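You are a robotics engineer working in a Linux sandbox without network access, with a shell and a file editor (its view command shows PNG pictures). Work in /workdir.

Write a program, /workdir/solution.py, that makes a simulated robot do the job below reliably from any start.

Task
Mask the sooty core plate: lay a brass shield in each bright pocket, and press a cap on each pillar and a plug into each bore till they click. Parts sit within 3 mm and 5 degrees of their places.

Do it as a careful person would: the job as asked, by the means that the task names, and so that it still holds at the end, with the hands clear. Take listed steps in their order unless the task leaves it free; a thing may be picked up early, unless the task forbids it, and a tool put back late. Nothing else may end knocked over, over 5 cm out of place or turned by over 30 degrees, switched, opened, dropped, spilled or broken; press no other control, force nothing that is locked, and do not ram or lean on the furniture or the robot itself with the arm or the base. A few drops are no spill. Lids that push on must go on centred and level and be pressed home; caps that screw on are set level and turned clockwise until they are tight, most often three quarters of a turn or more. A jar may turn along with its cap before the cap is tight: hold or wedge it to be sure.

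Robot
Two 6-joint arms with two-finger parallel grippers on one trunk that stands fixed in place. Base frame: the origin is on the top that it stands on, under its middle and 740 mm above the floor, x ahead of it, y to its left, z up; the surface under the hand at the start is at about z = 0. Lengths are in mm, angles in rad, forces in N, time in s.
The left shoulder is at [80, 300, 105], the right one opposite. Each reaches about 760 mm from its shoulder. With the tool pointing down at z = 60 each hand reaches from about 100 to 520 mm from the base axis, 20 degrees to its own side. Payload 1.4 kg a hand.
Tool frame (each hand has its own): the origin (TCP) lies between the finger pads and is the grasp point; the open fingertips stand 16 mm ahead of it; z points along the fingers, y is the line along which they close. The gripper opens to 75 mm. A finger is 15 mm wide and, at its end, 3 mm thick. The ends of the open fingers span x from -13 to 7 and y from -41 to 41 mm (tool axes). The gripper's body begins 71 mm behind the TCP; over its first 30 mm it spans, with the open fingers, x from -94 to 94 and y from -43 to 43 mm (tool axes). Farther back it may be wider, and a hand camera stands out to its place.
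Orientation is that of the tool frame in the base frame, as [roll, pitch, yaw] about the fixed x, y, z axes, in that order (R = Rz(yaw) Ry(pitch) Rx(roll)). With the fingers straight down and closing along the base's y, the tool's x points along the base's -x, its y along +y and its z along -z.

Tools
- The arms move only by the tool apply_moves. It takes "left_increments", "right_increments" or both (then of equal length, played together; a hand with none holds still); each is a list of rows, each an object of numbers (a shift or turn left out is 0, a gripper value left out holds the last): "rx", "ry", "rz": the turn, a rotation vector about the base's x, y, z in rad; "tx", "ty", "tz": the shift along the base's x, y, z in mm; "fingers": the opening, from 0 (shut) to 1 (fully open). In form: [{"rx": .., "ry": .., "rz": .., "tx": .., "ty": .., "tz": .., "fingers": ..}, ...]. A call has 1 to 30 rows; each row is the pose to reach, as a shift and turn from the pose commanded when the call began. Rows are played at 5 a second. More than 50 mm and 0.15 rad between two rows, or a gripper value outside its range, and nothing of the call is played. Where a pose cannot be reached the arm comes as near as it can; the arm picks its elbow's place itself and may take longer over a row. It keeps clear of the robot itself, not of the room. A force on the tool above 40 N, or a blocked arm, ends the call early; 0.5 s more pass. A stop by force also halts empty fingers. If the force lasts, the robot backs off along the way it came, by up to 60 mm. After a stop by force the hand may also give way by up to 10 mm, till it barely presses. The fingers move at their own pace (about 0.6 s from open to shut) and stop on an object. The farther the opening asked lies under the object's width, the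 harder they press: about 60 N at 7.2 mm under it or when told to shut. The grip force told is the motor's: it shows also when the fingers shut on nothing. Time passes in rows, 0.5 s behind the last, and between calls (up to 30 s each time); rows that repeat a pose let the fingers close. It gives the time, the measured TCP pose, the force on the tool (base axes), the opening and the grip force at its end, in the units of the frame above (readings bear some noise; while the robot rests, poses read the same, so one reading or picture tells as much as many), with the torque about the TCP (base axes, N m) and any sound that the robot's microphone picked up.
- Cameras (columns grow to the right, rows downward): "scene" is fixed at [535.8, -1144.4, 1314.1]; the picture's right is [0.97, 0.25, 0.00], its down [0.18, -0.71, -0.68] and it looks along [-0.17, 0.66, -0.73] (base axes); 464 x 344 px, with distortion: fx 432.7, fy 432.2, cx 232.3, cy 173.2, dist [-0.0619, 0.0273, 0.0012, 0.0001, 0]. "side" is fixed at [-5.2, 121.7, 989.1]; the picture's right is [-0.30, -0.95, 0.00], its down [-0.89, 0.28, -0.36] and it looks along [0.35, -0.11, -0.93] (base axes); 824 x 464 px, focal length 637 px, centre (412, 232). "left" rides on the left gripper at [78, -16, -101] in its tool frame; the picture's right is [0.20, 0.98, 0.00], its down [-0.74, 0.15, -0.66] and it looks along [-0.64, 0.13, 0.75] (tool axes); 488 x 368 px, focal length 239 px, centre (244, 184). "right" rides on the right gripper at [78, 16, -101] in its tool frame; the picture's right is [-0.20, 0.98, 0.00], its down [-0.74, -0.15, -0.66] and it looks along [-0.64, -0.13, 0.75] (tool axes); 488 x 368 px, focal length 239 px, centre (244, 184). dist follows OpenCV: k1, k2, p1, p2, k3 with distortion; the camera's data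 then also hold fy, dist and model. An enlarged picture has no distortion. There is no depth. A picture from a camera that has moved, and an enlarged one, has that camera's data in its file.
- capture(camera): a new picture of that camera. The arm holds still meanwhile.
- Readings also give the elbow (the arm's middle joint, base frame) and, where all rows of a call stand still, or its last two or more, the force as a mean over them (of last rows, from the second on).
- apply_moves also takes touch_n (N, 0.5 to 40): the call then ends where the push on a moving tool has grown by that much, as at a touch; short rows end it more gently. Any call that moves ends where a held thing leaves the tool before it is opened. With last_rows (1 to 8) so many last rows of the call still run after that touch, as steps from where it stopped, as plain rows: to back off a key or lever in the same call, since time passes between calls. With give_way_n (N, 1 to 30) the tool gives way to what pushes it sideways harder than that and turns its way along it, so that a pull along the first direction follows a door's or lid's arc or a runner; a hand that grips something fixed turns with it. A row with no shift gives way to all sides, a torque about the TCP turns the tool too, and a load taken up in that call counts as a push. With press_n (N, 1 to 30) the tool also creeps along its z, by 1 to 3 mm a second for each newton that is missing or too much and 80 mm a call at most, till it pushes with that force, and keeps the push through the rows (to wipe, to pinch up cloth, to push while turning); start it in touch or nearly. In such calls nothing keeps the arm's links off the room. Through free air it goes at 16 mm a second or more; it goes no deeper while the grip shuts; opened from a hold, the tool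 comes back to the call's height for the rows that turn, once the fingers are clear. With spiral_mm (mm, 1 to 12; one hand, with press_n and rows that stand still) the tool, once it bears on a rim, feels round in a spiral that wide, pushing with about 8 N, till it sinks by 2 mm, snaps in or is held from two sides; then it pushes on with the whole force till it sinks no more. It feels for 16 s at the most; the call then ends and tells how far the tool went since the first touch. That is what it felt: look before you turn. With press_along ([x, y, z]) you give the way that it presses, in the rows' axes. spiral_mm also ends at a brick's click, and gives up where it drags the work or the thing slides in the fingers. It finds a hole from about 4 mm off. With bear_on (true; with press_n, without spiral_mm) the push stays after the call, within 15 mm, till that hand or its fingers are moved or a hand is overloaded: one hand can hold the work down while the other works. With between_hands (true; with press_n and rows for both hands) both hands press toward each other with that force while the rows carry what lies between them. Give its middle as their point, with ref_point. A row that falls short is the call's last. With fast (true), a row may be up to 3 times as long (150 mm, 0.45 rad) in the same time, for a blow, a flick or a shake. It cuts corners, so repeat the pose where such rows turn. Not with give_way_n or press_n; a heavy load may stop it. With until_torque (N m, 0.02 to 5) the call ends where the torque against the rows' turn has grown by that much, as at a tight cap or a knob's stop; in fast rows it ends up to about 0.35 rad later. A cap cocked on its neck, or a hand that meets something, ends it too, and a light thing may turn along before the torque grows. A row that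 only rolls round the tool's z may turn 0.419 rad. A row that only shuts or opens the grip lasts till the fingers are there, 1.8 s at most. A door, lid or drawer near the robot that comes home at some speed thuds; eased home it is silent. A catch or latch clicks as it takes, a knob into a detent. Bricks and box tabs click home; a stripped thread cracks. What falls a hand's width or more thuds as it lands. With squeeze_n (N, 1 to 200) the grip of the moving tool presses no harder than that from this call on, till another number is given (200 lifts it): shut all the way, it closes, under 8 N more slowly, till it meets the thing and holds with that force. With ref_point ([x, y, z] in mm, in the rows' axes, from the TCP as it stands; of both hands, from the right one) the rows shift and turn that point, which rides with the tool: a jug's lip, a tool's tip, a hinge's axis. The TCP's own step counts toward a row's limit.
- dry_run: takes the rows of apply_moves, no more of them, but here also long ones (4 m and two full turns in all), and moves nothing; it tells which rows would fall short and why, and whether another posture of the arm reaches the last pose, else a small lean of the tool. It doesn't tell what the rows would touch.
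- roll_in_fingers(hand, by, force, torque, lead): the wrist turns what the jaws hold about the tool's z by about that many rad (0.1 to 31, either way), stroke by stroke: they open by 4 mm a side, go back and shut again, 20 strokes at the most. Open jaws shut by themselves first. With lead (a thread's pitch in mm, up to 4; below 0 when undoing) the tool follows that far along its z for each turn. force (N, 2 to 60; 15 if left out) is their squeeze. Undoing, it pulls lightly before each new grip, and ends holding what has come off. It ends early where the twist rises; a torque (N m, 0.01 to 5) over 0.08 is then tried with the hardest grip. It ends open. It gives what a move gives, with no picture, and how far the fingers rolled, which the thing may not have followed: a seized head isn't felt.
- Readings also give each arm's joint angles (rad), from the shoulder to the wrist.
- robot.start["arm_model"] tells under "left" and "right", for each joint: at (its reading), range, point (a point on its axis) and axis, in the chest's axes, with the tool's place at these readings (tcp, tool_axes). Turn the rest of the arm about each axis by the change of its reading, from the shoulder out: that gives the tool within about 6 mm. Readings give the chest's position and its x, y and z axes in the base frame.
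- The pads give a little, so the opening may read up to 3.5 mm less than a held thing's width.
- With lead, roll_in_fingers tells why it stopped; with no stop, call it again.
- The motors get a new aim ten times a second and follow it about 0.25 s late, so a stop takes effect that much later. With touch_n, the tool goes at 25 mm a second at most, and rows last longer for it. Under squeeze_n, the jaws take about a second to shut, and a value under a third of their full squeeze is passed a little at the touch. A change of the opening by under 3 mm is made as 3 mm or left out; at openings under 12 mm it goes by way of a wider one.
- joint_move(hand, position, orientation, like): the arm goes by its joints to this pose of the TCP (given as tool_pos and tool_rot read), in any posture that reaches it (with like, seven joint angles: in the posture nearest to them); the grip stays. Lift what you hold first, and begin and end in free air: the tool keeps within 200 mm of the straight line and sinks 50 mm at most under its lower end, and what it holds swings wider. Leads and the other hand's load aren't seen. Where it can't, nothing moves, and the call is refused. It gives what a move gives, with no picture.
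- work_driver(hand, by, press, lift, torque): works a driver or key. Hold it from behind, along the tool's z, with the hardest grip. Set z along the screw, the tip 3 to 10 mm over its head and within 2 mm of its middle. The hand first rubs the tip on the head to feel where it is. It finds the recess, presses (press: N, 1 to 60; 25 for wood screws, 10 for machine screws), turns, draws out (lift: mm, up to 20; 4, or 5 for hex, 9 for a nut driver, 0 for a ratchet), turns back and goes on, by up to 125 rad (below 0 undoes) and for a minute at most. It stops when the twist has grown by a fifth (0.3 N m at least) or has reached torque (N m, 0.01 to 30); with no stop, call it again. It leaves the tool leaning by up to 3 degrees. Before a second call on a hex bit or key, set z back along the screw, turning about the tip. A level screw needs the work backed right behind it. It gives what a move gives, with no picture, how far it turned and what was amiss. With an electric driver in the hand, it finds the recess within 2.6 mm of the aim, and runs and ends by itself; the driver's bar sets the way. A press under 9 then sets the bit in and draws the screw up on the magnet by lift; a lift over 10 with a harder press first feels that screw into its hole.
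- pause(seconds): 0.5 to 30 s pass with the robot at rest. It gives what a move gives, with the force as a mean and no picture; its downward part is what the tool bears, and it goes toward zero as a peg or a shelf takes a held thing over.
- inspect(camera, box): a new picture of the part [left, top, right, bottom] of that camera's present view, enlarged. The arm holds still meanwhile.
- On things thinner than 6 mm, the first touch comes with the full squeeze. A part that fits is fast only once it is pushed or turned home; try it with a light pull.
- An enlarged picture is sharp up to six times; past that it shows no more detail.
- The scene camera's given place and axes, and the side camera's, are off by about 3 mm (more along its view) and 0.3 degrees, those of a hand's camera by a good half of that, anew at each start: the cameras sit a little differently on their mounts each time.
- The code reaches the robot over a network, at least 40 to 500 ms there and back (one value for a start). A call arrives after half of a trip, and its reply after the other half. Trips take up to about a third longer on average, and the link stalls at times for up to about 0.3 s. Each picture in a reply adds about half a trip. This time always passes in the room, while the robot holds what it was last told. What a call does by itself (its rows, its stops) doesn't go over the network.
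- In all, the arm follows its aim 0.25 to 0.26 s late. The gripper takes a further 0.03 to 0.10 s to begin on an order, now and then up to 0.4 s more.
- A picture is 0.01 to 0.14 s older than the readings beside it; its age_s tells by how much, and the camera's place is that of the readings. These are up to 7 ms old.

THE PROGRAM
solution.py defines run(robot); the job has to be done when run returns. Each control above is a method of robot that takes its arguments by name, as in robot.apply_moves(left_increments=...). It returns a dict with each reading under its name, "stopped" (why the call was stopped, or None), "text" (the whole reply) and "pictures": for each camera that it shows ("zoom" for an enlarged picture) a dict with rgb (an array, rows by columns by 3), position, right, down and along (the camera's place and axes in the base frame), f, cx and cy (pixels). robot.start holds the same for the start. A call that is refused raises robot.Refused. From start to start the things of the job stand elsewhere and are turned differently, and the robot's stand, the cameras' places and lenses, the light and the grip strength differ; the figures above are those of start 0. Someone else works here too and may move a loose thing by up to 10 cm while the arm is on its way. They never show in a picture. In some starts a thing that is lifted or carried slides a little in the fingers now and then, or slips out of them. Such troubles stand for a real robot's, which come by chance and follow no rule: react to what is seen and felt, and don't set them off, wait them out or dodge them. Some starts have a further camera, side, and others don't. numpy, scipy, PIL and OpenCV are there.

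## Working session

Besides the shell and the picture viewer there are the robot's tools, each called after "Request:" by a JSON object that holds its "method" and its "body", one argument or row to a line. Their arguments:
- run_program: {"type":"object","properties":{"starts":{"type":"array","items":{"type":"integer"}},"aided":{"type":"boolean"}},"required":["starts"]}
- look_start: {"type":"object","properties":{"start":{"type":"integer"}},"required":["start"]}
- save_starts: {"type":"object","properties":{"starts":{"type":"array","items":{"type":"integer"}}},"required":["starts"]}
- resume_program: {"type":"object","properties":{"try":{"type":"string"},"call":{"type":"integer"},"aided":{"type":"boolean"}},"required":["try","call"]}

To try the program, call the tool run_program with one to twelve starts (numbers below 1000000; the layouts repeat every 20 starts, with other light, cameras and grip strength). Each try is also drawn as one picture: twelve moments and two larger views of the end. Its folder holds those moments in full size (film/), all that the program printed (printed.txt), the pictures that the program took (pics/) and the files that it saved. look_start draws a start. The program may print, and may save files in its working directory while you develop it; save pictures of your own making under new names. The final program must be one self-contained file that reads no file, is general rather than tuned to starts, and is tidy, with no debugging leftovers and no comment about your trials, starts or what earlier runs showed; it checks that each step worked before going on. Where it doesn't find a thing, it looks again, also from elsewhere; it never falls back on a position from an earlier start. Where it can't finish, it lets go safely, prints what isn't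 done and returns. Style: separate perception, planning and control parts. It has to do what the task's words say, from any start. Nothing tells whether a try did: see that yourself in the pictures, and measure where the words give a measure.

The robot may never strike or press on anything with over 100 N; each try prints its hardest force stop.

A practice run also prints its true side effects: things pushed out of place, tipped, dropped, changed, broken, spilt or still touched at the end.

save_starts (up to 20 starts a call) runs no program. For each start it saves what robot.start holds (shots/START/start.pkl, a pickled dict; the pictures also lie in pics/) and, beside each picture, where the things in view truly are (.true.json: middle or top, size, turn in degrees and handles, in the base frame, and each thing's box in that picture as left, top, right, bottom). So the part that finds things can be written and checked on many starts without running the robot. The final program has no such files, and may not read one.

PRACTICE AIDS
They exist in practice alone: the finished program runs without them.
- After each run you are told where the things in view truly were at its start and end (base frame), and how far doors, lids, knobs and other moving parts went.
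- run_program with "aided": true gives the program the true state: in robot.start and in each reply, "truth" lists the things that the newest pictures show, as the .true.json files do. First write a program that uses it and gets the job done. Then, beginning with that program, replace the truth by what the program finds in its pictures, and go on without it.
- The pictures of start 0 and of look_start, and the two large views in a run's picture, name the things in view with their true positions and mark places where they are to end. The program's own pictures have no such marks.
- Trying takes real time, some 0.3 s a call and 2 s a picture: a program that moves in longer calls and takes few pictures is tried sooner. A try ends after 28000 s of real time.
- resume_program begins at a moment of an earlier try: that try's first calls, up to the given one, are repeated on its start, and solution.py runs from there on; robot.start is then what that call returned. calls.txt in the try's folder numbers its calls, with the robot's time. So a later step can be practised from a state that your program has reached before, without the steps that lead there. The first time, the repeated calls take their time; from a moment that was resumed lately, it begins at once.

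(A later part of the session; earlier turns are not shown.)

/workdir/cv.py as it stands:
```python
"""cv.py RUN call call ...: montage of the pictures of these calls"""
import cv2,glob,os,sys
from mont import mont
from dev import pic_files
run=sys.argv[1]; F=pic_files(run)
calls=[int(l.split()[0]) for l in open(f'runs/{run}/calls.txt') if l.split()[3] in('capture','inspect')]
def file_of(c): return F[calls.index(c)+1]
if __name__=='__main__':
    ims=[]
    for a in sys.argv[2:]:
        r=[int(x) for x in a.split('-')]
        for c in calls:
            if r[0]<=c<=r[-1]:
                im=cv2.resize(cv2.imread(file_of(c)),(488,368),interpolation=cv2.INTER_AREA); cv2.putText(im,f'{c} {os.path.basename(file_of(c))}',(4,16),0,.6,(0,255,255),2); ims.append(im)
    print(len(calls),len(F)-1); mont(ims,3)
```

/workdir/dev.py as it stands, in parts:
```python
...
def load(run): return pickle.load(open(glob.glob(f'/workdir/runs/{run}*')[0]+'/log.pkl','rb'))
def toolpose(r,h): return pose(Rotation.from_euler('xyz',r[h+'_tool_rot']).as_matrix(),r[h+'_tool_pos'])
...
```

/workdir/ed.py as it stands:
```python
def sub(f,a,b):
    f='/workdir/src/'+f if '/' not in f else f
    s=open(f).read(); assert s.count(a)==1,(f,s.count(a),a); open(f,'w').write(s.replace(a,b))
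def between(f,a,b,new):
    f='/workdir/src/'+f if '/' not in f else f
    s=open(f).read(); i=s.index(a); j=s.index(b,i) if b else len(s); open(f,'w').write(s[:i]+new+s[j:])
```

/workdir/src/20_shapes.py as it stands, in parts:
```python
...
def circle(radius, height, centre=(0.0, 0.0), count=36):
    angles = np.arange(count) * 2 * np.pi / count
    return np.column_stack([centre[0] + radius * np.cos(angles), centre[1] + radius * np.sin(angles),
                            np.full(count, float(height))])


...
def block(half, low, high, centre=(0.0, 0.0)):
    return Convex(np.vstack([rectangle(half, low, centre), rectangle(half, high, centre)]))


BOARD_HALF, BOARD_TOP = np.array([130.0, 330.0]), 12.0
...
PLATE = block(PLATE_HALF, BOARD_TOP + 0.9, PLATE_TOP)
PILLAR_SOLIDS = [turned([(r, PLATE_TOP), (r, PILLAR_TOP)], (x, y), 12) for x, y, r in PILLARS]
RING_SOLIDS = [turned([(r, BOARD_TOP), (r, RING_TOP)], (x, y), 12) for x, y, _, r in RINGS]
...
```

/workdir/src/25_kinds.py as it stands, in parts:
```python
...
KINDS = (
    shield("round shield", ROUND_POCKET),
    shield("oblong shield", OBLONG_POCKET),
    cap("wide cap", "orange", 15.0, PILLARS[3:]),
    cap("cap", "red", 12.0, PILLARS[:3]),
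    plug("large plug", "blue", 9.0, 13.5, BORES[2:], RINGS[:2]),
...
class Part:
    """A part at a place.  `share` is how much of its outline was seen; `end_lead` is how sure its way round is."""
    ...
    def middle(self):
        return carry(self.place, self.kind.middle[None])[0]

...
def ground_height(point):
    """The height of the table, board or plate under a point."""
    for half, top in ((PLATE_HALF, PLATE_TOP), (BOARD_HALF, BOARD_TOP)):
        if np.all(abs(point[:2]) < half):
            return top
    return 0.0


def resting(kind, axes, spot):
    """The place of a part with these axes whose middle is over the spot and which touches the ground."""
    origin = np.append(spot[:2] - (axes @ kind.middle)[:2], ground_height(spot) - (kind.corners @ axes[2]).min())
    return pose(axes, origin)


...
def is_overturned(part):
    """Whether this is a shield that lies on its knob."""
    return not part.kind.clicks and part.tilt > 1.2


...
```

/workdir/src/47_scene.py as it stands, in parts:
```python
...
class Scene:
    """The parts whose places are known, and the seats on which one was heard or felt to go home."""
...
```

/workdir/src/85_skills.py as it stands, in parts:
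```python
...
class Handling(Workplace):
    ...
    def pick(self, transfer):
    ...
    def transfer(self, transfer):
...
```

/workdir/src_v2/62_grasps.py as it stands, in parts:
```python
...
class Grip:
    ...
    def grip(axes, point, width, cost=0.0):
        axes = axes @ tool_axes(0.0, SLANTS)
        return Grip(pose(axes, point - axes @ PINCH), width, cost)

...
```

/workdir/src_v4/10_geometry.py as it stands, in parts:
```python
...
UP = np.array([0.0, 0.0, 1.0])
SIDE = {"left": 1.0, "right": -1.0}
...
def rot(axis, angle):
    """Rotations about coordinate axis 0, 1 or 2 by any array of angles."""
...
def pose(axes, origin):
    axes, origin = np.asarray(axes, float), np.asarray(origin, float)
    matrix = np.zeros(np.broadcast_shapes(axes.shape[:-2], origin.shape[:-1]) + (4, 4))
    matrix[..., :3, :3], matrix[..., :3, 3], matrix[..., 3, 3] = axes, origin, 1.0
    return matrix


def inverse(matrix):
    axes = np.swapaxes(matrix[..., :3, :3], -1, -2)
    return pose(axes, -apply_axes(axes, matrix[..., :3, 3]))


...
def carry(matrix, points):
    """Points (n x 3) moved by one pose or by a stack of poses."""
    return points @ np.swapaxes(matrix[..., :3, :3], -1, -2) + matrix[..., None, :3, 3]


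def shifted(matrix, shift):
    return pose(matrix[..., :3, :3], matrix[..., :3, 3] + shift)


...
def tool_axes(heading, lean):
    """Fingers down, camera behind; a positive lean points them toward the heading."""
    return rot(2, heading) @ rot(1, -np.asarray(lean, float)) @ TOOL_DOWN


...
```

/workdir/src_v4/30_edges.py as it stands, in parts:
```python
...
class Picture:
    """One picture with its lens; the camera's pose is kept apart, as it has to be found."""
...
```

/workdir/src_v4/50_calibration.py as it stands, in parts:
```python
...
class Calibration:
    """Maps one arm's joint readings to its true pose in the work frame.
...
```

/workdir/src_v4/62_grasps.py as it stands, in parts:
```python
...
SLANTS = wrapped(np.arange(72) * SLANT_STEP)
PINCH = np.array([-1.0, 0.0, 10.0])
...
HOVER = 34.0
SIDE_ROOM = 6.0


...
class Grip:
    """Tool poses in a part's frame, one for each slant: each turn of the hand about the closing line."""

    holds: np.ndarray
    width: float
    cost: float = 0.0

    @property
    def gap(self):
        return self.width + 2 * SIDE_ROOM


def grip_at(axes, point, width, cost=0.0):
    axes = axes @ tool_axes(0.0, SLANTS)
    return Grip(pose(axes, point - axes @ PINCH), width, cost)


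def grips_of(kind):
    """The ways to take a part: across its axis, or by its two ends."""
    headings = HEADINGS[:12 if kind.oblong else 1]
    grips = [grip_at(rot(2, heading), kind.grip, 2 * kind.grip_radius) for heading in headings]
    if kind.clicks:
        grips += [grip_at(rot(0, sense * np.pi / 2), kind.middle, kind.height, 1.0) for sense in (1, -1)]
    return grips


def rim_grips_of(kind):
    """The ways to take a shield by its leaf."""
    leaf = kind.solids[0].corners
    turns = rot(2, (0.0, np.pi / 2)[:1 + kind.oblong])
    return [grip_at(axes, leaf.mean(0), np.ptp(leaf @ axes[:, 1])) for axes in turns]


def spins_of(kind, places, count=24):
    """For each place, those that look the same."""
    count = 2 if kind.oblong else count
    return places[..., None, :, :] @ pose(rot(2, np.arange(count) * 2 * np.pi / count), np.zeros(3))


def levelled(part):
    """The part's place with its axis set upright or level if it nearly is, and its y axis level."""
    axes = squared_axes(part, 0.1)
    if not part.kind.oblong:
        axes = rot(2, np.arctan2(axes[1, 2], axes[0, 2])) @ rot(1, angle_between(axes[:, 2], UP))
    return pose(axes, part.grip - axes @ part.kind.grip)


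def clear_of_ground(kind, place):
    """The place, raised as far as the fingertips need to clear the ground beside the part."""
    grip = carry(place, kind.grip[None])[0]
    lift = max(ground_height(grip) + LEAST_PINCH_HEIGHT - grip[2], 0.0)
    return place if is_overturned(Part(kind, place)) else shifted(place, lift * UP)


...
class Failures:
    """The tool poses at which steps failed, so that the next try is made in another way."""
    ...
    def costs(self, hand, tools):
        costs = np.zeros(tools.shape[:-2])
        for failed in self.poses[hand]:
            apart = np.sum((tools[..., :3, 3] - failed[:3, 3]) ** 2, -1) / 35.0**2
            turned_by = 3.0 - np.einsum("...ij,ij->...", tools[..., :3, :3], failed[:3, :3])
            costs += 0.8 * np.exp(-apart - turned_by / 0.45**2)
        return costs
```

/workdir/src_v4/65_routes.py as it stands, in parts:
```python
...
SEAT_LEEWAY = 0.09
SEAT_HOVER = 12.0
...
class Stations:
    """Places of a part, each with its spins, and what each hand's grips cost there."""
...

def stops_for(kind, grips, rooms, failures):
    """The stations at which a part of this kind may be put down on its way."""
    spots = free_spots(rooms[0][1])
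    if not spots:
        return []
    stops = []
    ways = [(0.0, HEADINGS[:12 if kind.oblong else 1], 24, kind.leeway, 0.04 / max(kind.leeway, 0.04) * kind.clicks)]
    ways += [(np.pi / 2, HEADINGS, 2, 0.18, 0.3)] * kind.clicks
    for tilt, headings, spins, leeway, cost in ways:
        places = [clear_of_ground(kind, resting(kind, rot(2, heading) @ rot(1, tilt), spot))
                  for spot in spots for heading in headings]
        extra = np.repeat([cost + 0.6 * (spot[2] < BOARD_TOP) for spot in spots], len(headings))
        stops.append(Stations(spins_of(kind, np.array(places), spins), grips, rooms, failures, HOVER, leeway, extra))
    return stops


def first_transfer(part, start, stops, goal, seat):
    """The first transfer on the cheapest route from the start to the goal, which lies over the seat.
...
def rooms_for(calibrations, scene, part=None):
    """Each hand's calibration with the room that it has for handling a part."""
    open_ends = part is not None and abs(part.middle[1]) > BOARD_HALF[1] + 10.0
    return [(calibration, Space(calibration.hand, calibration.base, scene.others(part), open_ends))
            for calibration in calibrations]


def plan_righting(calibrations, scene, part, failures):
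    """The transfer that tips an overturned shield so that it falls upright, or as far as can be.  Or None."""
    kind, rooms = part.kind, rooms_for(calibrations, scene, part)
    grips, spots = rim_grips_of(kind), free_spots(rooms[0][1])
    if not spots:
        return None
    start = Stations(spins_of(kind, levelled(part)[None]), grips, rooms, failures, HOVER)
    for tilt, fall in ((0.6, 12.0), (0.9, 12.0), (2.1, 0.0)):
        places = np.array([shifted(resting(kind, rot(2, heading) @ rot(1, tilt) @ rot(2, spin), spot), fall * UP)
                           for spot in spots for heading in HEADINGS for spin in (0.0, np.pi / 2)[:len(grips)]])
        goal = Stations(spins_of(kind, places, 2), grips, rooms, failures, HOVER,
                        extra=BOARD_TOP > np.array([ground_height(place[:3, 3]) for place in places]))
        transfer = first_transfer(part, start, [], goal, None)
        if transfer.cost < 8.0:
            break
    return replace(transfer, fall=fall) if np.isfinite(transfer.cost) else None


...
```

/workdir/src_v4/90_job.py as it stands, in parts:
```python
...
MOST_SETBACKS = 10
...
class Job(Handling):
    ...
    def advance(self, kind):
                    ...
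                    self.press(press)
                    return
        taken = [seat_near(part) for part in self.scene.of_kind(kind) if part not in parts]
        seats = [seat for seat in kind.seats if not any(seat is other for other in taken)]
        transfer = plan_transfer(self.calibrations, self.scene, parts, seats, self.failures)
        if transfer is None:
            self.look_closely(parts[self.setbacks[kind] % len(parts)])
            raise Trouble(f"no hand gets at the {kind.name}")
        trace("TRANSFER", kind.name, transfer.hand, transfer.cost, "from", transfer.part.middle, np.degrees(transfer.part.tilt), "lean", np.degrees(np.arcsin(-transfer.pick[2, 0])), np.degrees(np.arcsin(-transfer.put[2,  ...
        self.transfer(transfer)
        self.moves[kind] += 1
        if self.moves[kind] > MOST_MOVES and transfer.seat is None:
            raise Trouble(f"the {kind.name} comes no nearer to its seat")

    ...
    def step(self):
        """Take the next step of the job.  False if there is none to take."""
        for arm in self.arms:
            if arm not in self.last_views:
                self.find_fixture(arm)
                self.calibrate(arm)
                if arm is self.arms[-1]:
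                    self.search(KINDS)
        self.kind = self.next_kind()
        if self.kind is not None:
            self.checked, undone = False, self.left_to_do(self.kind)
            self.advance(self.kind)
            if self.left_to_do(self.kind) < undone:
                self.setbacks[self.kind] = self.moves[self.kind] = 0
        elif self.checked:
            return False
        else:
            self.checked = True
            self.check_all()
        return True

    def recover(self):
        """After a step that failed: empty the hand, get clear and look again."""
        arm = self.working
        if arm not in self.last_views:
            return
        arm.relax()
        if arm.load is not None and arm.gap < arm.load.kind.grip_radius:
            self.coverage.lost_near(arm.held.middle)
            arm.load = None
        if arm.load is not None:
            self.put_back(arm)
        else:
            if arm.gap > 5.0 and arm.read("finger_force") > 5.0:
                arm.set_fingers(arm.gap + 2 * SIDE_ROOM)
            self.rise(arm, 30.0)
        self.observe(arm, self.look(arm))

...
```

```bash
cd /workdir && sed -n 1,60p src/65_routes.py; sed -n 148,180p src/65_routes.py
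```

```text
# ----------------------------------------------------------------------------
# Planning: routes that take a part to its seat, if need be by way of stops on the
# board where it is put down and taken anew, so as to stand it up or change hands
# ----------------------------------------------------------------------------

TRANSFER_COST = 2.0
SEAT_LEEWAY = 0.09
SEAT_HOVER = 12.0
FINGERTIPS = np.array([1.0, 0.0, 16.0])
HEAD_GRIP = np.array([-1.0, 0.0, 6.0])


@dataclass
class Transfer:
    """One pick and put.  `pick` and `put` are tool poses; `hold` is the tool's pose in the part's frame.

    With no `seat` the part is put down on the ground, or let go `fall` above it.
    """

    hand: str
    part: Part
    grip: Grip
    hold: np.ndarray
    pick: np.ndarray
    put: np.ndarray
    seat: np.ndarray
    cost: float
    fall: float = 0.0


@dataclass
class Press:
    """A push on a seated part.  `point` is its top's place in the tool frame; with no `gap` the fingers stay shut."""

    hand: str
    part: Part
    tool: np.ndarray
    point: np.ndarray
    gap: float
    cost: float


class Stations:
    """Places of a part, each with its spins, and what each hand's grips cost there."""

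    def __init__(self, places, grips, rooms, failures, rise, leeway=0.0, extra=0.0):
        self.places, self.grips = places, grips
        self.take, self.spin, self.give, self.tip = {}, {}, {}, {}
        tips = np.arange(-int(leeway / SLANT_STEP), int(leeway / SLANT_STEP) + 1)
        for calibration, space in rooms:
            hand = calibration.hand
            poses = (places[:, :, None] @ grip.holds for grip in grips)
            costs = np.stack([pose_costs(calibration, space, tools, grip.gap, rise) + failures.costs(hand, tools)
                              + grip.cost for grip, tools in zip(grips, poses)], 2)
            self.take[hand], self.spin[hand] = costs.min(1), costs.argmin(1)
            tipped = np.stack([np.roll(self.take[hand], tip, 2) + 1.2 * (tip * SLANT_STEP / max(leeway, 0.01)) ** 2
                               for tip in tips])
            self.give[hand] = tipped.min(0) + np.reshape(extra, (-1, 1, 1))
            self.tip[hand] = tips[tipped.argmin(0)]

def plan_transfer(calibrations, scene, parts, seats, failures):
    """The next transfer that brings one of these like parts nearer to one of the seats, or None."""
    if is_overturned(parts[0]):
        return plan_righting(calibrations, scene, parts[0], failures)
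    kind = parts[0].kind
    grips = grips_of(kind)
    stops, routes = stops_for(kind, grips, rooms_for(calibrations, scene), failures), []
    for part in parts:
        room = rooms_for(calibrations, scene, part)
        start = Stations(spins_of(kind, clear_of_ground(kind, levelled(part))[None]), grips, room, failures, HOVER)
        routes.append([])
        for seat in seats:
            goal = Stations(spins_of(kind, pose(np.eye(3), seat + kind.release * UP)[None]), grips, room, failures,
                            kind.entry + SEAT_HOVER - kind.release, SEAT_LEEWAY * kind.clicks)
            routes[-1].append(first_transfer(part, start, stops, goal, seat))
    pairings = [[row[column] for row, column in zip(routes, order)] for order in permutations(range(len(seats)))]
    pairing = min(pairings, key=lambda chosen: sum(min(route.cost, 100.0) for route in chosen))
    best = min(pairing, key=lambda route: route.cost)
    return best if np.isfinite(best.cost) else None


def plan_press(calibrations, scene, part, failures, gripped):
    """The press that is as upright as can be, or None."""
    point, gap = (HEAD_GRIP, 2 * (part.kind.grip_radius + SIDE_ROOM)) if gripped else (FINGERTIPS, 0.0)
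    axes = tool_axes(HEADINGS[:, None], np.radians(np.arange(-30, 45, 5))).reshape(-1, 3, 3)
    tools, choices = pose(axes, seat_near(part) + part.kind.height * UP - axes @ point), []
    for calibration, space in rooms_for(calibrations, scene, part):
        costs = pose_costs(calibration, space, tools, gap, HOVER)
        costs += 8.0 * (1.0 + axes[:, 2, 2]) + failures.costs(calibration.hand, tools)
        choices.append(Press(calibration.hand, part, tools[np.argmin(costs)], point, gap, costs.min()))
    best = min(choices, key=lambda choice: choice.cost)
    return best if np.isfinite(best.cost) else None
```

```bash
cd /workdir && cat plan_test.py t_reach.py | head -90; python cv.py 026_start219 237-256; grep -n "FINGER_CUTS" -A6 src/20_shapes.py | head -30
```

```text
from dev import *
import json,re
def cals(px,py):
    out=[]
    D=pickle.load(open('runs/009_start1/scene.pkl','rb'))[1]
    for h,seat,base,vals in D:
        c=Calibration(h,seat,pose(np.eye(3),(-px,-py,0))); out.append(c)
    return out
names={'large bore plug':4,'oblong shield':1,'pillar cap':3,'round shield':0,'small bore plug':5,'wide pillar cap':2}
def scene_of(n,rng):
    txt=open('layouts.txt').read().split('== ')[1:][n].split('\n')[1:]
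    items=[]
    for l in txt:
        m=re.match(r'\s+(.*?) \[(.*?)\] (\[.*?\]|None) (\S+) (\S+)',l)
        if m: items.append((m.group(1),np.array([float(x) for x in m.group(2).split(',')]),m.group(4),m.group(5)))
    pc=[c for nm,c,_,_ in items if 'plate' in nm][0]*[1,1,0]
    sc=Scene()
    for nm,c,yaw,tilt in items:
        if nm in names:
            k=KINDS[names[nm]]; t=np.radians(float(tilt)); h=rng.uniform(0,6.3) if abs(t-np.pi/2)<.1 or t==0 else 0
            ax=rot(2,h)@rot(1,t); sc.parts.append(Part(k,pose(ax,c-pc-ax@k.middle)))
    return sc,pc
def lean(T): return np.degrees(np.arcsin(-T[2,0]))
if __name__=='__main__':
  for n in map(int,sys.argv[1:]):
    rng=np.random.default_rng(n); sc,pc=scene_of(n,rng); C=cals(*pc[:2]); t0=time.time(); out=[]; N=0
    for kind in KINDS:
        for it in range(12):
            parts=[p for p in sc.of_kind(kind) if not p.home]
            seats=[s for s in kind.seats if tuple(s[:2]) not in sc.filled()]
            if not parts: break
            t=plan_transfer(C,sc,parts,seats,lambda s:0)
            if t is None: out.append(f'{kind.name}:NONE'); break
            N+=1; pl=t.put@inverse(t.hold); p=Part(kind,pl); tl=np.degrees(p.tilt)
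            out.append(f"{''.join(w[0] for w in kind.name.split())}{t.hand[0].upper()}{'e' if t.grip.cost else ''}{lean(t.pick):.0f}>{lean(t.put):.0f}{'S' if t.seat is not None else 'u' if tl<45 else 'l'}{'' if min(tl,abs(tl-90))<1 else '~%.0f'%tl}({t.cost:.1f})")
            sc.forget(t.part)
            if t.seat is not None:
                sc.parts.append(Part(kind,pose(np.eye(3),t.seat),home=True))
                if kind.clicks:
                    c,h,T=plan_press(C,sc,sc.parts[-1],lambda s:0); out[-1]+=f'p{lean(T):.0f}'
            else:
                ax=turned_onto(pl[:3,:3],UP if tl<45 else unit(pl[:3,2]*[1,1,0])); sc.parts.append(Part(kind,resting(kind,ax,p.middle)))
    print(n,N,f'{time.time()-t0:.0f}s',' '.join(out))
from dev import *
import sys
st=pickle.load(open(sorted(glob.glob('shots/*/start.pkl'))[0],'rb'))
plate=np.array([float(sys.argv[1]),float(sys.argv[2]),0]); kind=KIND[sys.argv[3]]
cals=[]
for h in SIDE:
    seat=inverse(toolpose(st,h))@Picture(st['pictures'][h]).told_pose
    cals.append(Calibration(h,seat,pose(np.eye(3),-plate)))
rooms=rooms_for(cals,[]); grips=grips_of(kind); F=Failures(); rng=np.random.default_rng(0)
xs=np.arange(640,-61,-35); ys=np.arange(455,-456,-35)
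print('     '+' '.join(f'{abs(y)//10:2d}' for y in ys))
for x in xs:
    row=[]
    for y in ys:
        spot=np.array([x,y,0.])-plate; n=0
        for hd in np.arange(4)*np.pi/4+0.1:
            part=Part(kind,resting(kind,rot(2,hd)@rot(1,np.pi/2),spot))
            s=Stations(spins_of(kind,clear_of_ground(kind,levelled(part))[None]),grips,rooms,F,HOVER)
            n+=any(np.isfinite(s.take[h]).any() for h in SIDE)
        row.append(' '+('.' if n==4 else '#' if n==0 else str(n)))
    print(f'{x:4d}',' '.join(row))
242 242
71:FINGER_CUTS = ((16, -4, 6, 3), (0, -19, 7, 6), (-20, -38, 8, 11), (-35, -55, 9, 17),
72-               (-50, -93, 9, 25), (-66, -94, 9, 27))
73:FINGERS = [Convex([(x, sense * y, z) for z, back, front, thick in FINGER_CUTS
74-                   for x in (back, front) for y in (0, thick)]) for sense in (1, -1)]
75-PALM = block((52.0, 45.0), -86.0, -64.0, (-43.0, 0.0))
76-
77-
78-def hand_solids(tool, gap):
79-    slides = [tool @ pose(np.eye(3), (0.0, sense * gap / 2, 0.0)) for sense in (1, -1)]
```

View /workdir/v/a.png

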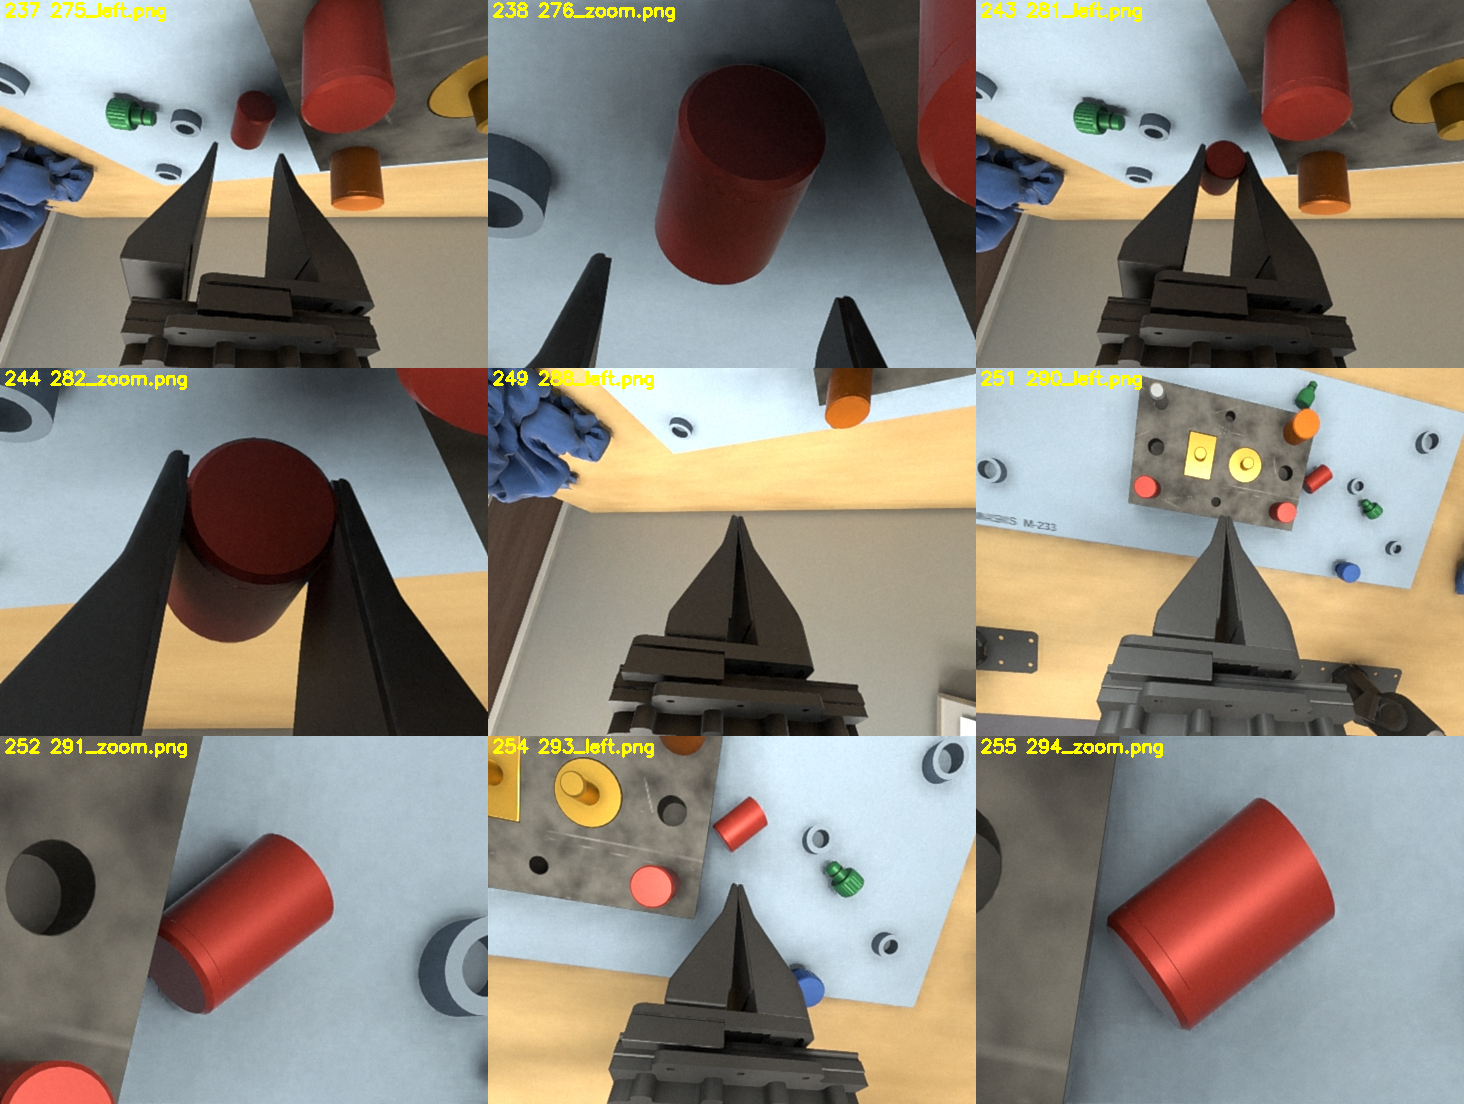

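```bash
cd /workdir && cat > t_tight.py <<'E'
from dev import *
import sys
st=pickle.load(open(sorted(glob.glob('shots/*/start.pkl'))[0],'rb'))
def cals_for(plate):
    cals=[]
    for h in SIDE:
        seat=inverse(toolpose(st,h))@Picture(st['pictures'][h]).told_pose
        cals.append(Calibration(h,seat,pose(np.eye(3),-plate)))
    return cals
def inside(solids,pts,m=0.0):
    return any(((pts@s.planes[:,:3].T+s.planes[:,3]).max(1)<-m).any() for s in solids)
def surface(kind):
    pts=[]
    for s in kind.solids:
        z=s.corners[:,2]; r=np.hypot(*s.corners[:,:2].T).max()
        pts+= [circle(r,h,count=16) for h in np.linspace(z.min(),z.max(),6)]+[circle(r/2,h,count=8) for h in (z.min(),z.max())]
    return np.vstack(pts)
def sample(kind,scene,rng):
    solids=[PLATE,block(BOARD_HALF,0,BOARD_TOP)]+list(PILLAR_SOLIDS)+list(RING_SOLIDS)+scene.solids(); S=surface(kind)
    while True:
        spot=np.array([rng.normal(0,75),rng.normal(0,130),0]); hd=rng.uniform(0,2*np.pi); ax=rot(2,hd)@rot(1,np.pi/2)
        pl=resting(kind,ax,spot)
        if inside(solids,carry(pl,S),0.2): continue
        if rng.random()<0.6:
            d=ax[:,1]*rng.choice([-1,1]); g=ground_height(spot)
            for i in range(60):
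                n=shifted(pl,d)
                if inside(solids,carry(n,S),0.2) or ground_height(carry(n,kind.middle[None])[0])!=g: break
                pl=n
        return Part(kind,pl)
def scene_for(kind):
    sc=Scene()
    for k in KINDS:
        if KINDS.index(k)<KINDS.index(kind): sc.parts+=[Part(k,pose(np.eye(3),s),home=True) for s in k.seats]
        if k is kind: sc.parts+=[Part(k,pose(np.eye(3),s),home=True) for s in k.seats[1:]]
    return sc
if __name__=='__main__':
  rng=np.random.default_rng(0); F=Failures(); out=[]
  for kind in KINDS[2:]:
    sc=scene_for(kind); res=Counter()
    for plate in ([372,-20,0.],[322,30,0.],[372,80,0.]):
        cals=cals_for(np.array(plate)); rooms=rooms_for(cals,sc)
        for i in range(60):
            part=sample(kind,sc,rng); P=spins_of(kind,clear_of_ground(kind,levelled(part))[None])
            def can(grips): 
                s=Stations(P,grips,rooms,F,HOVER); return min(s.take[h].min() for h in SIDE)
            c=can(grips_of(kind)); where='plate' if ground_height(part.middle)>30 else 'board' if ground_height(part.middle)>1 else 'table'
            res[where]+=1
            if not np.isfinite(c): res[where+' none']+=1; out.append((kind.name,plate,part.place))
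    print(kind.name,sorted(res.items()))
  pickle.dump(out,open('tight.pkl','wb'))
E
time python t_tight.py; sed -n 60,78p src/20_shapes.py
```

```text
wide cap [('board', 102), ('board none', 2), ('plate', 63), ('table', 15), ('table none', 3)]
cap [('board', 115), ('board none', 5), ('plate', 50), ('plate none', 1), ('table', 15), ('table none', 4)]
large plug [('board', 103), ('board none', 5), ('plate', 58), ('plate none', 3), ('table', 19), ('table none', 1)]
small plug [('board', 117), ('board none', 9), ('plate', 47), ('plate none', 4), ('table', 16), ('table none', 2)]
BORES = ((50.0, 0.0, 6.0), (-50.0, 0.0, 6.0), (0.0, 80.0, 9.5), (0.0, -80.0, 9.5))
ROUND_POCKET = (0.0, -28.0, 20.5)
OBLONG_POCKET = (0.0, 28.0, np.array([25.5, 16.5]))

BOARD = Convex(np.vstack([rectangle(BOARD_HALF - inset, z) for inset, z in
                          ((2.5, 1.0), (0.7, 1.8), (0, 3.5), (0, 10.0), (0.7, 11.7), (2.5, 12.5))]))
PLATE = block(PLATE_HALF, BOARD_TOP + 0.9, PLATE_TOP)
PILLAR_SOLIDS = [turned([(r, PLATE_TOP), (r, PILLAR_TOP)], (x, y), 12) for x, y, r in PILLARS]
RING_SOLIDS = [turned([(r, BOARD_TOP), (r, RING_TOP)], (x, y), 12) for x, y, _, r in RINGS]

# Cuts through one finger: z, least x, greatest x and thickness, in the tool frame.
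FINGER_CUTS = ((16, -4, 6, 3), (0, -19, 7, 6), (-20, -38, 8, 11), (-35, -55, 9, 17),
               (-50, -93, 9, 25), (-66, -94, 9, 27))
FINGERS = [Convex([(x, sense * y, z) for z, back, front, thick in FINGER_CUTS
                   for x in (back, front) for y in (0, thick)]) for sense in (1, -1)]
PALM = block((52.0, 45.0), -86.0, -64.0, (-43.0, 0.0))


def hand_solids(tool, gap):
real	0m30.167s
user	0m29.233s
sys	0m0.306s
```

```bash
cd /workdir && cat > t_tight2.py <<'E'
from t_tight import *
class G2(Grip):
    room=6.0
    @property
    def gap(self): return self.width+2*self.room
def mk(axes,pt,w,room):
    g=grip_at(axes,pt,w); g=G2(g.holds,g.width); g.room=room; return g
def along(kind,room):
    if kind.mouth: return [mk(np.eye(3),h*UP,2*kind.grip_radius,room) for h in (4,10,16,23,29)]
    stem=np.hypot(*kind.solids[0].corners[:,:2].T).max()
    return [mk(np.eye(3),h*UP,2*kind.grip_radius,room) for h in (17,23,27)]+[mk(np.eye(3),h*UP,2*stem,room) for h in (2,5)]
def ends(kind,room): return [mk(rot(0,s*np.pi/2),kind.middle,kind.height,room) for s in (1,-1)]
F=Failures()
for name,plate,place in pickle.load(open('tight.pkl','rb')):
    kind=KIND[name]; sc=scene_for(kind); part=Part(kind,place); rooms=rooms_for(cals_for(np.array(plate)),sc)
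    def can(grips,lift=0):
        P=spins_of(kind,shifted(clear_of_ground(kind,levelled(part)),lift*UP)[None])
        s=Stations(P,grips,rooms,F,HOVER); return min(s.take[h].min() for h in SIDE)
    print(f'{name:11s}',plate[:2],part.middle.round(0),f'hd {np.degrees(np.arctan2(place[1,2],place[0,2])):.0f}',
          ' '.join(f'{c:.1f}' for c in (can(along(kind,6)),can(along(kind,3)),can(ends(kind,3)),can(along(kind,3)+ends(kind,3),3))))
E
python t_tight2.py
```

```text
wide cap    [372, -20] [ -30. -127.   27.] hd 60 0.2 0.2 inf 0.1
wide cap    [372, -20] [-110.  439.   15.] hd -132 inf inf inf inf
wide cap    [372, -20] [ -72. -404.   15.] hd -67 inf inf inf inf
wide cap    [322, 30] [ -37. -127.   27.] hd 64 0.2 0.2 inf 0.1
wide cap    [372, 80] [   4. -381.   15.] hd -159 inf inf inf inf
cap         [372, -20] [-92.  38.  24.] hd -46 0.3 0.3 2.8 0.1
cap         [372, -20] [97. 60. 24.] hd -126 1.6 1.4 3.6 0.8
cap         [372, -20] [ -45. -125.   24.] hd 71 0.5 0.5 inf 0.2
cap         [372, -20] [ 128. -385.   12.] hd 94 1.5 1.5 inf 1.4
cap         [322, 30] [ 59. 127.  24.] hd -49 0.6 0.5 inf 0.2
cap         [322, 30] [-90. -47.  24.] hd 40 0.4 0.3 inf 0.1
cap         [322, 30] [ -82. -426.   12.] hd -171 inf inf inf inf
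cap         [322, 30] [  82. -379.   12.] hd 100 0.9 0.9 inf 0.6
cap         [372, 80] [-3.  1. 48.] hd 126 0.7 0.7 inf 0.4
cap         [372, 80] [-151.  127.   12.] hd -40 0.3 0.3 2.2 0.1
large plug  [372, -20] [   6. -120.   26.] hd -149 inf 2.4 inf 2.4
large plug  [372, -20] [ 45. -45.  50.] hd -40 0.1 0.1 inf 0.0
large plug  [322, 30] [ -18. -121.   26.] hd -140 1.6 1.0 inf 0.9
large plug  [322, 30] [ 20. -53.  50.] hd -64 0.3 0.3 5.2 0.2
large plug  [372, 80] [ 84. -17.  26.] hd 78 inf inf 2.8 inf
large plug  [372, 80] [-84. -17.  26.] hd 113 inf inf inf inf
large plug  [372, 80] [ -34. -125.   26.] hd 121 0.1 0.1 inf 0.0
large plug  [372, 80] [-59.  51.  50.] hd 33 0.1 0.1 inf 0.0
large plug  [372, 80] [-239.  200.   14.] hd -153 2.0 1.7 inf 1.5
small plug  [372, -20] [86. 14. 22.] hd 119 2.7 1.8 inf 1.3
small plug  [372, -20] [-81.  40.  22.] hd 118 inf inf inf 4.2
small plug  [372, -20] [87. 80. 22.] hd -125 0.9 0.8 inf 0.7
small plug  [322, 30] [-53. 116.  22.] hd 168 inf inf inf inf
small plug  [322, 30] [ -58. -116.   22.] hd -167 inf inf inf inf
small plug  [322, 30] [-80.  -6.  22.] hd 110 inf inf inf inf
small plug  [322, 30] [-142.  -37.   10.] hd -122 2.1 1.3 inf 0.8
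small plug  [322, 30] [ 29. -61.  46.] hd -127 inf 1.7 inf 1.7
small plug  [322, 30] [147. -49.  10.] hd -161 1.1 1.1 inf 0.6
small plug  [372, 80] [-29. 126.  22.] hd -65 0.5 0.5 inf 0.2
small plug  [372, 80] [-18. -63.  46.] hd -129 inf 2.1 inf 1.2
small plug  [372, 80] [22. 66. 46.] hd -143 3.7 3.5 inf 2.7
small plug  [372, 80] [-22. -63.  46.] hd -122 1.8 1.0 inf 0.7
small plug  [372, 80] [-91. -78.  22.] hd 34 0.2 0.2 inf 0.1
small plug  [372, 80] [-31. 121.  22.] hd -80 0.3 0.3 inf 0.1
```

```bash
cd /workdir && cat > t_tight3.py <<'E'
from t_tight import *
class G2(Grip):
    room=6.0
    @property
    def gap(self): return self.width+2*self.room
def mk(axes,pt,w,room,dx=0.0,dz=0.0):
    g=grip_at(axes,pt,w); g=G2(g.holds@pose(np.eye(3),(-dx,0,-dz)),g.width); g.room=room; return g
def along(kind,room,dz=0):
    z=kind.solids[-1].corners[:,2]
    return [mk(np.eye(3),h*UP,2*kind.grip_radius,room,0,dz) for h in np.linspace(z.min()+1,z.max()-1,4)]
def stem(kind,room):
    if kind.mouth: return along(kind,room)
    stem=np.hypot(*kind.solids[0].corners[:,:2].T).max()
    return [mk(np.eye(3),h*UP,2*stem,room) for h in (2,)]
def ends(kind,room,dx,dz=0): return [mk(rot(0,s*np.pi/2),kind.middle,kind.height,room,dx,dz) for s in (1,-1)]
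F=Failures()
for name,plate,place in pickle.load(open('tight.pkl','rb')):
    kind=KIND[name]; sc=scene_for(kind); part=Part(kind,place); rooms=rooms_for(cals_for(np.array(plate)),sc,part)
    def can(grips,lift=0):
        P=spins_of(kind,shifted(clear_of_ground(kind,levelled(part)),lift*UP)[None])
        s=Stations(P,grips,rooms,F,HOVER); return min(s.take[h].min() for h in SIDE)
    print(f'{name:11s}',plate[:2],part.middle.round(0),f'hd {np.degrees(np.arctan2(place[1,2],place[0,2])):.0f}',
          ' '.join(f'{c:.1f}' for c in (can(along(kind,3)),can(along(kind,3,3)),can(stem(kind,3)),can(ends(kind,3,4)),can(ends(kind,3,4,3)),can(ends(kind,3,6,3)))))
E
python t_tight3.py
```

```text
wide cap    [372, -20] [ -30. -127.   27.] hd 60 0.2 0.1 0.2 inf inf 2.3
wide cap    [372, -20] [-110.  439.   15.] hd -132 0.1 0.0 0.1 0.1 0.0 0.0
wide cap    [372, -20] [ -72. -404.   15.] hd -67 0.1 0.0 0.1 0.1 0.0 0.0
wide cap    [322, 30] [ -37. -127.   27.] hd 64 0.2 0.1 0.2 inf inf inf
wide cap    [372, 80] [   4. -381.   15.] hd -159 0.1 0.0 0.1 0.1 0.0 0.0
cap         [372, -20] [-92.  38.  24.] hd -46 0.3 0.1 0.3 1.4 0.9 0.5
cap         [372, -20] [97. 60. 24.] hd -126 1.5 1.1 1.5 0.7 0.4 0.3
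cap         [372, -20] [ -45. -125.   24.] hd 71 0.4 0.1 0.4 inf inf inf
cap         [372, -20] [ 128. -385.   12.] hd 94 0.3 0.1 0.3 0.3 0.1 0.1
cap         [322, 30] [ 59. 127.  24.] hd -49 0.5 0.2 0.5 1.3 1.2 0.5
cap         [322, 30] [-90. -47.  24.] hd 40 0.3 0.1 0.3 inf inf 2.6
cap         [322, 30] [ -82. -426.   12.] hd -171 0.3 0.1 0.3 0.3 0.1 0.1
cap         [322, 30] [  82. -379.   12.] hd 100 0.3 0.1 0.3 0.3 0.1 0.1
cap         [372, 80] [-3.  1. 48.] hd 126 0.6 0.4 0.6 2.4 2.2 1.9
cap         [372, 80] [-151.  127.   12.] hd -40 0.3 0.2 0.3 2.1 1.3 0.8
large plug  [372, -20] [   6. -120.   26.] hd -149 2.3 1.5 inf 2.2 1.4 0.8
large plug  [372, -20] [ 45. -45.  50.] hd -40 1.3 1.1 0.1 0.9 1.0 0.7
large plug  [322, 30] [ -18. -121.   26.] hd -140 0.7 0.5 inf inf inf 2.2
large plug  [322, 30] [ 20. -53.  50.] hd -64 3.2 2.1 0.5 2.4 1.8 2.0
large plug  [372, 80] [ 84. -17.  26.] hd 78 inf inf inf 0.9 0.9 0.4
large plug  [372, 80] [-84. -17.  26.] hd 113 inf 4.2 inf 1.4 1.4 0.5
large plug  [372, 80] [ -34. -125.   26.] hd 121 1.4 0.7 0.1 inf inf 2.3
large plug  [372, 80] [-59.  51.  50.] hd 33 0.4 0.4 0.1 1.4 1.1 0.5
large plug  [372, 80] [-239.  200.   14.] hd -153 inf inf 1.7 inf inf inf
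small plug  [372, -20] [86. 14. 22.] hd 119 inf inf 1.8 inf inf 2.5
small plug  [372, -20] [-81.  40.  22.] hd 118 inf 2.5 inf inf inf inf
small plug  [372, -20] [87. 80. 22.] hd -125 inf inf 0.8 inf inf 4.3
small plug  [322, 30] [-53. 116.  22.] hd 168 inf inf inf 1.3 0.8 0.5
small plug  [322, 30] [ -58. -116.   22.] hd -167 inf 3.6 inf 1.4 1.3 0.5
small plug  [322, 30] [-80.  -6.  22.] hd 110 inf inf inf inf inf 1.6
small plug  [322, 30] [-142.  -37.   10.] hd -122 0.9 0.8 inf inf 2.6 1.5
small plug  [322, 30] [ 29. -61.  46.] hd -127 inf inf 1.7 inf inf 2.3
small plug  [322, 30] [147. -49.  10.] hd -161 0.8 0.9 1.1 inf inf inf
small plug  [372, 80] [-29. 126.  22.] hd -65 0.9 0.4 0.5 inf inf 2.3
small plug  [372, 80] [-18. -63.  46.] hd -129 inf 4.0 2.1 2.9 2.6 2.0
small plug  [372, 80] [22. 66. 46.] hd -143 inf inf inf inf inf inf
small plug  [372, 80] [-22. -63.  46.] hd -122 inf 3.7 1.0 inf inf inf
small plug  [372, 80] [-91. -78.  22.] hd 34 0.5 0.5 0.2 2.5 2.3 1.4
small plug  [372, 80] [-31. 121.  22.] hd -80 0.5 0.5 0.3 inf inf inf
```

```bash
cd /workdir && cat > e.py <<'E'
from ed import *
f='src/62_grasps.py'
sub(f,'''SIDE_ROOM = 6.0
''','''SIDE_ROOM, TIGHT_ROOM = 6.0, 3.0
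''')
between(f,'''    """Tool poses in a part's frame''','def grips_of','''    """Tool poses in a part's frame, one for each slant: each turn of the hand about the closing line.

    `room` is what the open fingers leave on either side of the part.
    """

    holds: np.ndarray
    width: float
    cost: float = 0.0
    room: float = SIDE_ROOM

    @property
    def gap(self):
        return self.width + 2 * self.room


def grip_at(axes, point, width, cost=0.0, pinch=PINCH):
    axes = axes @ tool_axes(0.0, SLANTS)
    return Grip(pose(axes, point - axes @ pinch), width, cost)


''')
sub(f,'''def rim_grips_of(kind):''','''def tight_grips_of(kind):
    """The ways to take a cap or plug where room is short: with the very ends of fingers that are barely open."""
    tip, corner = PINCH + (0.0, 0.0, 2.0), PINCH + (5.5, 0.0, 2.0)
    heights = np.linspace(kind.solids[-1].corners[:, 2].min() + 3.0, kind.height - 2.0, 4)
    grips = [grip_at(np.eye(3), height * UP, 2 * kind.grip_radius, 0.0, tip) for height in heights]
    grips += [grip_at(rot(0, sense * np.pi / 2), kind.middle, kind.height, 1.0, corner) for sense in (1, -1)]
    if not kind.mouth:
        stem = grip_at(np.eye(3), 2.5 * UP, np.ptp(kind.solids[0].corners[:, 1]), 0.0, tip)
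        clear_of_head = (stem.holds[:, 2, 0] > 0.8) & (stem.holds[:, 2, 2] > -0.1)
        grips.append(replace(stem, cost=np.where(clear_of_head, 0.5, np.inf)))
    return [replace(grip, room=TIGHT_ROOM) for grip in grips]


def rim_grips_of(kind):''')
f='src/65_routes.py'
sub(f,'''def stops_for(''','''def start_for(part, grips, rooms, failures):
    """The station at which a part is now."""
    place = clear_of_ground(part.kind, levelled(part))
    return Stations(spins_of(part.kind, place[None]), grips, rooms, failures, HOVER)


def stops_for(''')
sub(f,'''    start = Stations(spins_of(kind, levelled(part)[None]), grips, rooms, failures, HOVER)
''','''    start = start_for(part, grips, rooms, failures)
''')
between(f,'def plan_transfer','def plan_press','''def plan_freeing(calibrations, scene, part, failures):
    """The transfer that takes a cap or plug out of a tight spot and puts it down in the open, or None."""
    grips = tight_grips_of(part.kind)
    start = start_for(part, grips, rooms_for(calibrations, scene, part), failures)
    return cheapest([first_transfer(part, start, [], stop, None)
                     for stop in stops_for(part.kind, grips, rooms_for(calibrations, scene), failures)])


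def plan_transfer(calibrations, scene, parts, seats, failures):
    """The next transfer that brings one of these like parts nearer to one of the seats, or None."""
    if is_overturned(parts[0]):
        return plan_righting(calibrations, scene, parts[0], failures)
    kind = parts[0].kind
    grips = grips_of(kind)
    stops, routes, hemmed_in = stops_for(kind, grips, rooms_for(calibrations, scene), failures), [], []
    for part in parts:
        room = rooms_for(calibrations, scene, part)
        start = start_for(part, grips, room, failures)
        if kind.clicks and min(costs.min() for costs in start.take.values()) > 3.0:
            hemmed_in.append(part)
        routes.append([])
        for seat in seats:
            goal = Stations(spins_of(kind, pose(np.eye(3), seat + kind.release * UP)[None]), grips, room, failures,
                            kind.entry + SEAT_HOVER - kind.release, SEAT_LEEWAY * kind.clicks)
            routes[-1].append(first_transfer(part, start, stops, goal, seat))
    pairings = [[row[column] for row, column in zip(routes, order)] for order in permutations(range(len(seats)))]
    best = cheapest(min(pairings, key=lambda chosen: sum(min(route.cost, 100.0) for route in chosen)))
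    if best is None or best.part in hemmed_in:
        return cheapest([plan_freeing(calibrations, scene, part, failures) for part in hemmed_in]) or best
    return best


''')
sub(f,'''    best = min(choices, key=lambda choice: choice.cost)
    return best if np.isfinite(best.cost) else None''','''    return cheapest(choices)''')
sub(f,'''class Stations:''','''def cheapest(plans):
    """The cheapest of the plans that can be carried out, or None."""
    return min((plan for plan in plans if plan and np.isfinite(plan.cost)), key=lambda plan: plan.cost, default=None)


class Stations:''')
sub(f,'''    return replace(transfer, fall=fall) if np.isfinite(transfer.cost) else None''','''    return cheapest([replace(transfer, fall=fall)])''')
f='src/90_job.py'
sub(f,'''"endwise" * bool(transfer.grip.cost))''','''"endwise" * bool(transfer.grip.width == kind.height), "tight" * (transfer.grip.room < 4), transfer.grip.width)''')
sub(f,'''arm.gap < arm.load.kind.grip_radius:''','''arm.gap < 6.0:''')
sub(f,'''            if arm.gap > 5.0 and''','''            if arm.gap > 6.0 and''')
sub(f,'''                self.setbacks[self.kind] = self.moves[self.kind] = 0
''','''                self.setbacks[self.kind] = self.moves[self.kind] = 0
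                # The part may have been in the way of one that was given up.
                self.setbacks &= Counter(dict.fromkeys(KINDS, MOST_SETBACKS - 1))
''')
E
python e.py && ./build.sh && cat > t_tight4.py <<'E'
from t_tight import *
F=Failures()
for name,plate,place in pickle.load(open('tight.pkl','rb')):
    kind=KIND[name]; sc=scene_for(kind); part=Part(kind,place); sc.parts.append(part); t0=time.time()
    t=plan_transfer(cals_for(np.array(plate)),sc,[part],[kind.seats[0]],F)
    print(f'{name:11s}',part.middle.round(0),None if t is None else (t.hand,round(t.cost,1),t.grip.room,t.grip.width,(t.hold@np.append(PINCH,1))[:3].round(0),round(np.degrees(np.arcsin(-t.pick[2,0]))),round(np.degrees(Part(kind,t.put@inverse(t.hold)).tilt))),f'{time.time()-t0:.1f}s')
E
python t_tight4.py | sed 's/np.float64//g'
```

```text
wide cap    [ -30. -127.   27.] ('right', (2.5), 3.0, 30.0, array([-2.,  0.,  2.]), 15, 90) 3.5s
wide cap    [-110.  439.   15.] ('left', (4.4), 6.0, 30.0, array([ 0.,  0., 23.]), 45, 0) 1.2s
wide cap    [ -72. -404.   15.] ('right', (4.5), 6.0, 30.0, array([ 0.,  0., 23.]), -25, 0) 1.2s
wide cap    [ -37. -127.   27.] ('left', (2.5), 3.0, 30.0, array([2., 0., 3.]), 10, 90) 3.4s
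wide cap    [   4. -381.   15.] ('right', (3.0), 6.0, 30.0, array([ 0.,  0., 23.]), 35, 0) 1.2s
cap         [-92.  38.  24.] ('right', (2.5), 3.0, 24.0, array([2., 0., 3.]), 0, 90) 3.7s
cap         [97. 60. 24.] ('right', (4.0), 3.0, 24.0, array([2., 0., 4.]), 30, 90) 3.5s
cap         [ -45. -125.   24.] ('right', (2.8), 3.0, 24.0, array([-2.,  0.,  2.]), 15, 90) 3.4s
cap         [ 128. -385.   12.] ('right', (4.4), 6.0, 24.0, array([ 0.,  0., 23.]), 45, 0) 1.3s
cap         [ 59. 127.  24.] ('left', (2.8), 3.0, 24.0, array([-2.,  0.,  2.]), 15, 90) 3.8s
cap         [-90. -47.  24.] ('left', (2.6), 3.0, 24.0, array([2., 0., 3.]), 5, 90) 3.7s
cap         [ -82. -426.   12.] ('right', (4.1), 6.0, 24.0, array([ 0.,  0., 23.]), -35, 0) 1.1s
cap         [  82. -379.   12.] ('right', (4.3), 6.0, 24.0, array([ 0.,  0., 23.]), 45, 0) 1.1s
cap         [-3.  1. 48.] ('left', (3.0), 3.0, 24.0, array([ 2.,  0., 13.]), 15, 90) 3.8s
cap         [-151.  127.   12.] ('left', (2.6), 3.0, 24.0, array([-2.,  0.,  3.]), -5, 90) 3.8s
large plug  [   6. -120.   26.] ('right', (4.6), 3.0, 27.0, array([ 1.,  0., 29.]), 50, 0) 4.1s
large plug  [ 45. -45.  50.] ('right', (3.4), 3.0, (18.0), array([2., 0., 2.]), 0, 90) 3.9s
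large plug  [ -18. -121.   26.] ('right', (3.3), 3.0, 27.0, array([ 2.,  0., 28.]), 30, 90) 4.1s
large plug  [ 20. -53.  50.] ('right', (3.8), 3.0, (18.0), array([2., 0., 3.]), 5, 90) 4.3s
large plug  [ 84. -17.  26.] ('left', (4.9), 3.0, (29.0), array([-2., -6., 14.]), 15, 90) 3.9s
large plug  [-84. -17.  26.] ('left', (5.2), 3.0, (29.0), array([-2.,  6., 14.]), -15, 90) 4.1s
large plug  [ -34. -125.   26.] ('right', (3.4), 3.0, (18.0), array([2., 0., 2.]), 0, 90) 4.0s
large plug  [-59.  51.  50.] ('left', (3.2), 3.0, 27.0, array([ 2.,  0., 17.]), -5, 90) 4.2s
large plug  [-239.  200.   14.] ('left', (4.9), 3.0, (18.0), array([2., 0., 2.]), -10, 90) 3.9s
small plug  [86. 14. 22.] ('right', (5.4), 3.0, (10.9), array([2., 0., 2.]), -19, 90) 4.2s
small plug  [-81.  40.  22.] ('left', (6.0), 3.0, 20.0, array([ 2.,  0., 28.]), 24, 90) 4.2s
small plug  [87. 80. 22.] ('left', (4.2), 3.0, (10.9), array([2., 0., 3.]), 5, 90) 4.3s
small plug  [-53. 116.  22.] ('left', (4.9), 3.0, (29.0), array([-2., -5., 14.]), -10, 90) 4.0s
small plug  [ -58. -116.   22.] ('right', (5.2), 3.0, (29.0), array([ 2., -5., 14.]), -10, 90) 4.1s
small plug  [-80.  -6.  22.] ('left', (6.7), 3.0, (29.0), array([-3.,  5., 14.]), -5, 90) 3.8s
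small plug  [-142.  -37.   10.] ('right', (3.3), 3.0, 20.0, array([ 2.,  0., 27.]), 10, 90) 3.7s
small plug  [ 29. -61.  46.] ('left', (5.6), 3.0, (10.9), array([2., 0., 2.]), -25, 90) 4.0s
small plug  [147. -49.  10.] ('right', (4.1), 3.0, 20.0, array([ 2.,  0., 18.]), 20, 90) 4.1s
small plug  [-29. 126.  22.] ('left', (3.4), 3.0, 20.0, array([-2.,  0., 16.]), 30, 90) 4.3s
small plug  [-18. -63.  46.] ('right', (6.4), 3.0, (29.0), array([-2.,  5., 14.]), -10, 90) 4.1s
small plug  [22. 66. 46.] None 4.1s
small plug  [-22. -63.  46.] ('left', (4.6), 3.0, (10.9), array([2., 0., 2.]), -15, 90) 4.3s
small plug  [-91. -78.  22.] ('left', (3.5), 3.0, (10.9), array([2., 0., 2.]), 0, 90) 4.3s
small plug  [-31. 121.  22.] ('left', (3.3), 3.0, 20.0, array([ 2.,  0., 17.]), -10, 90) 4.4s
```

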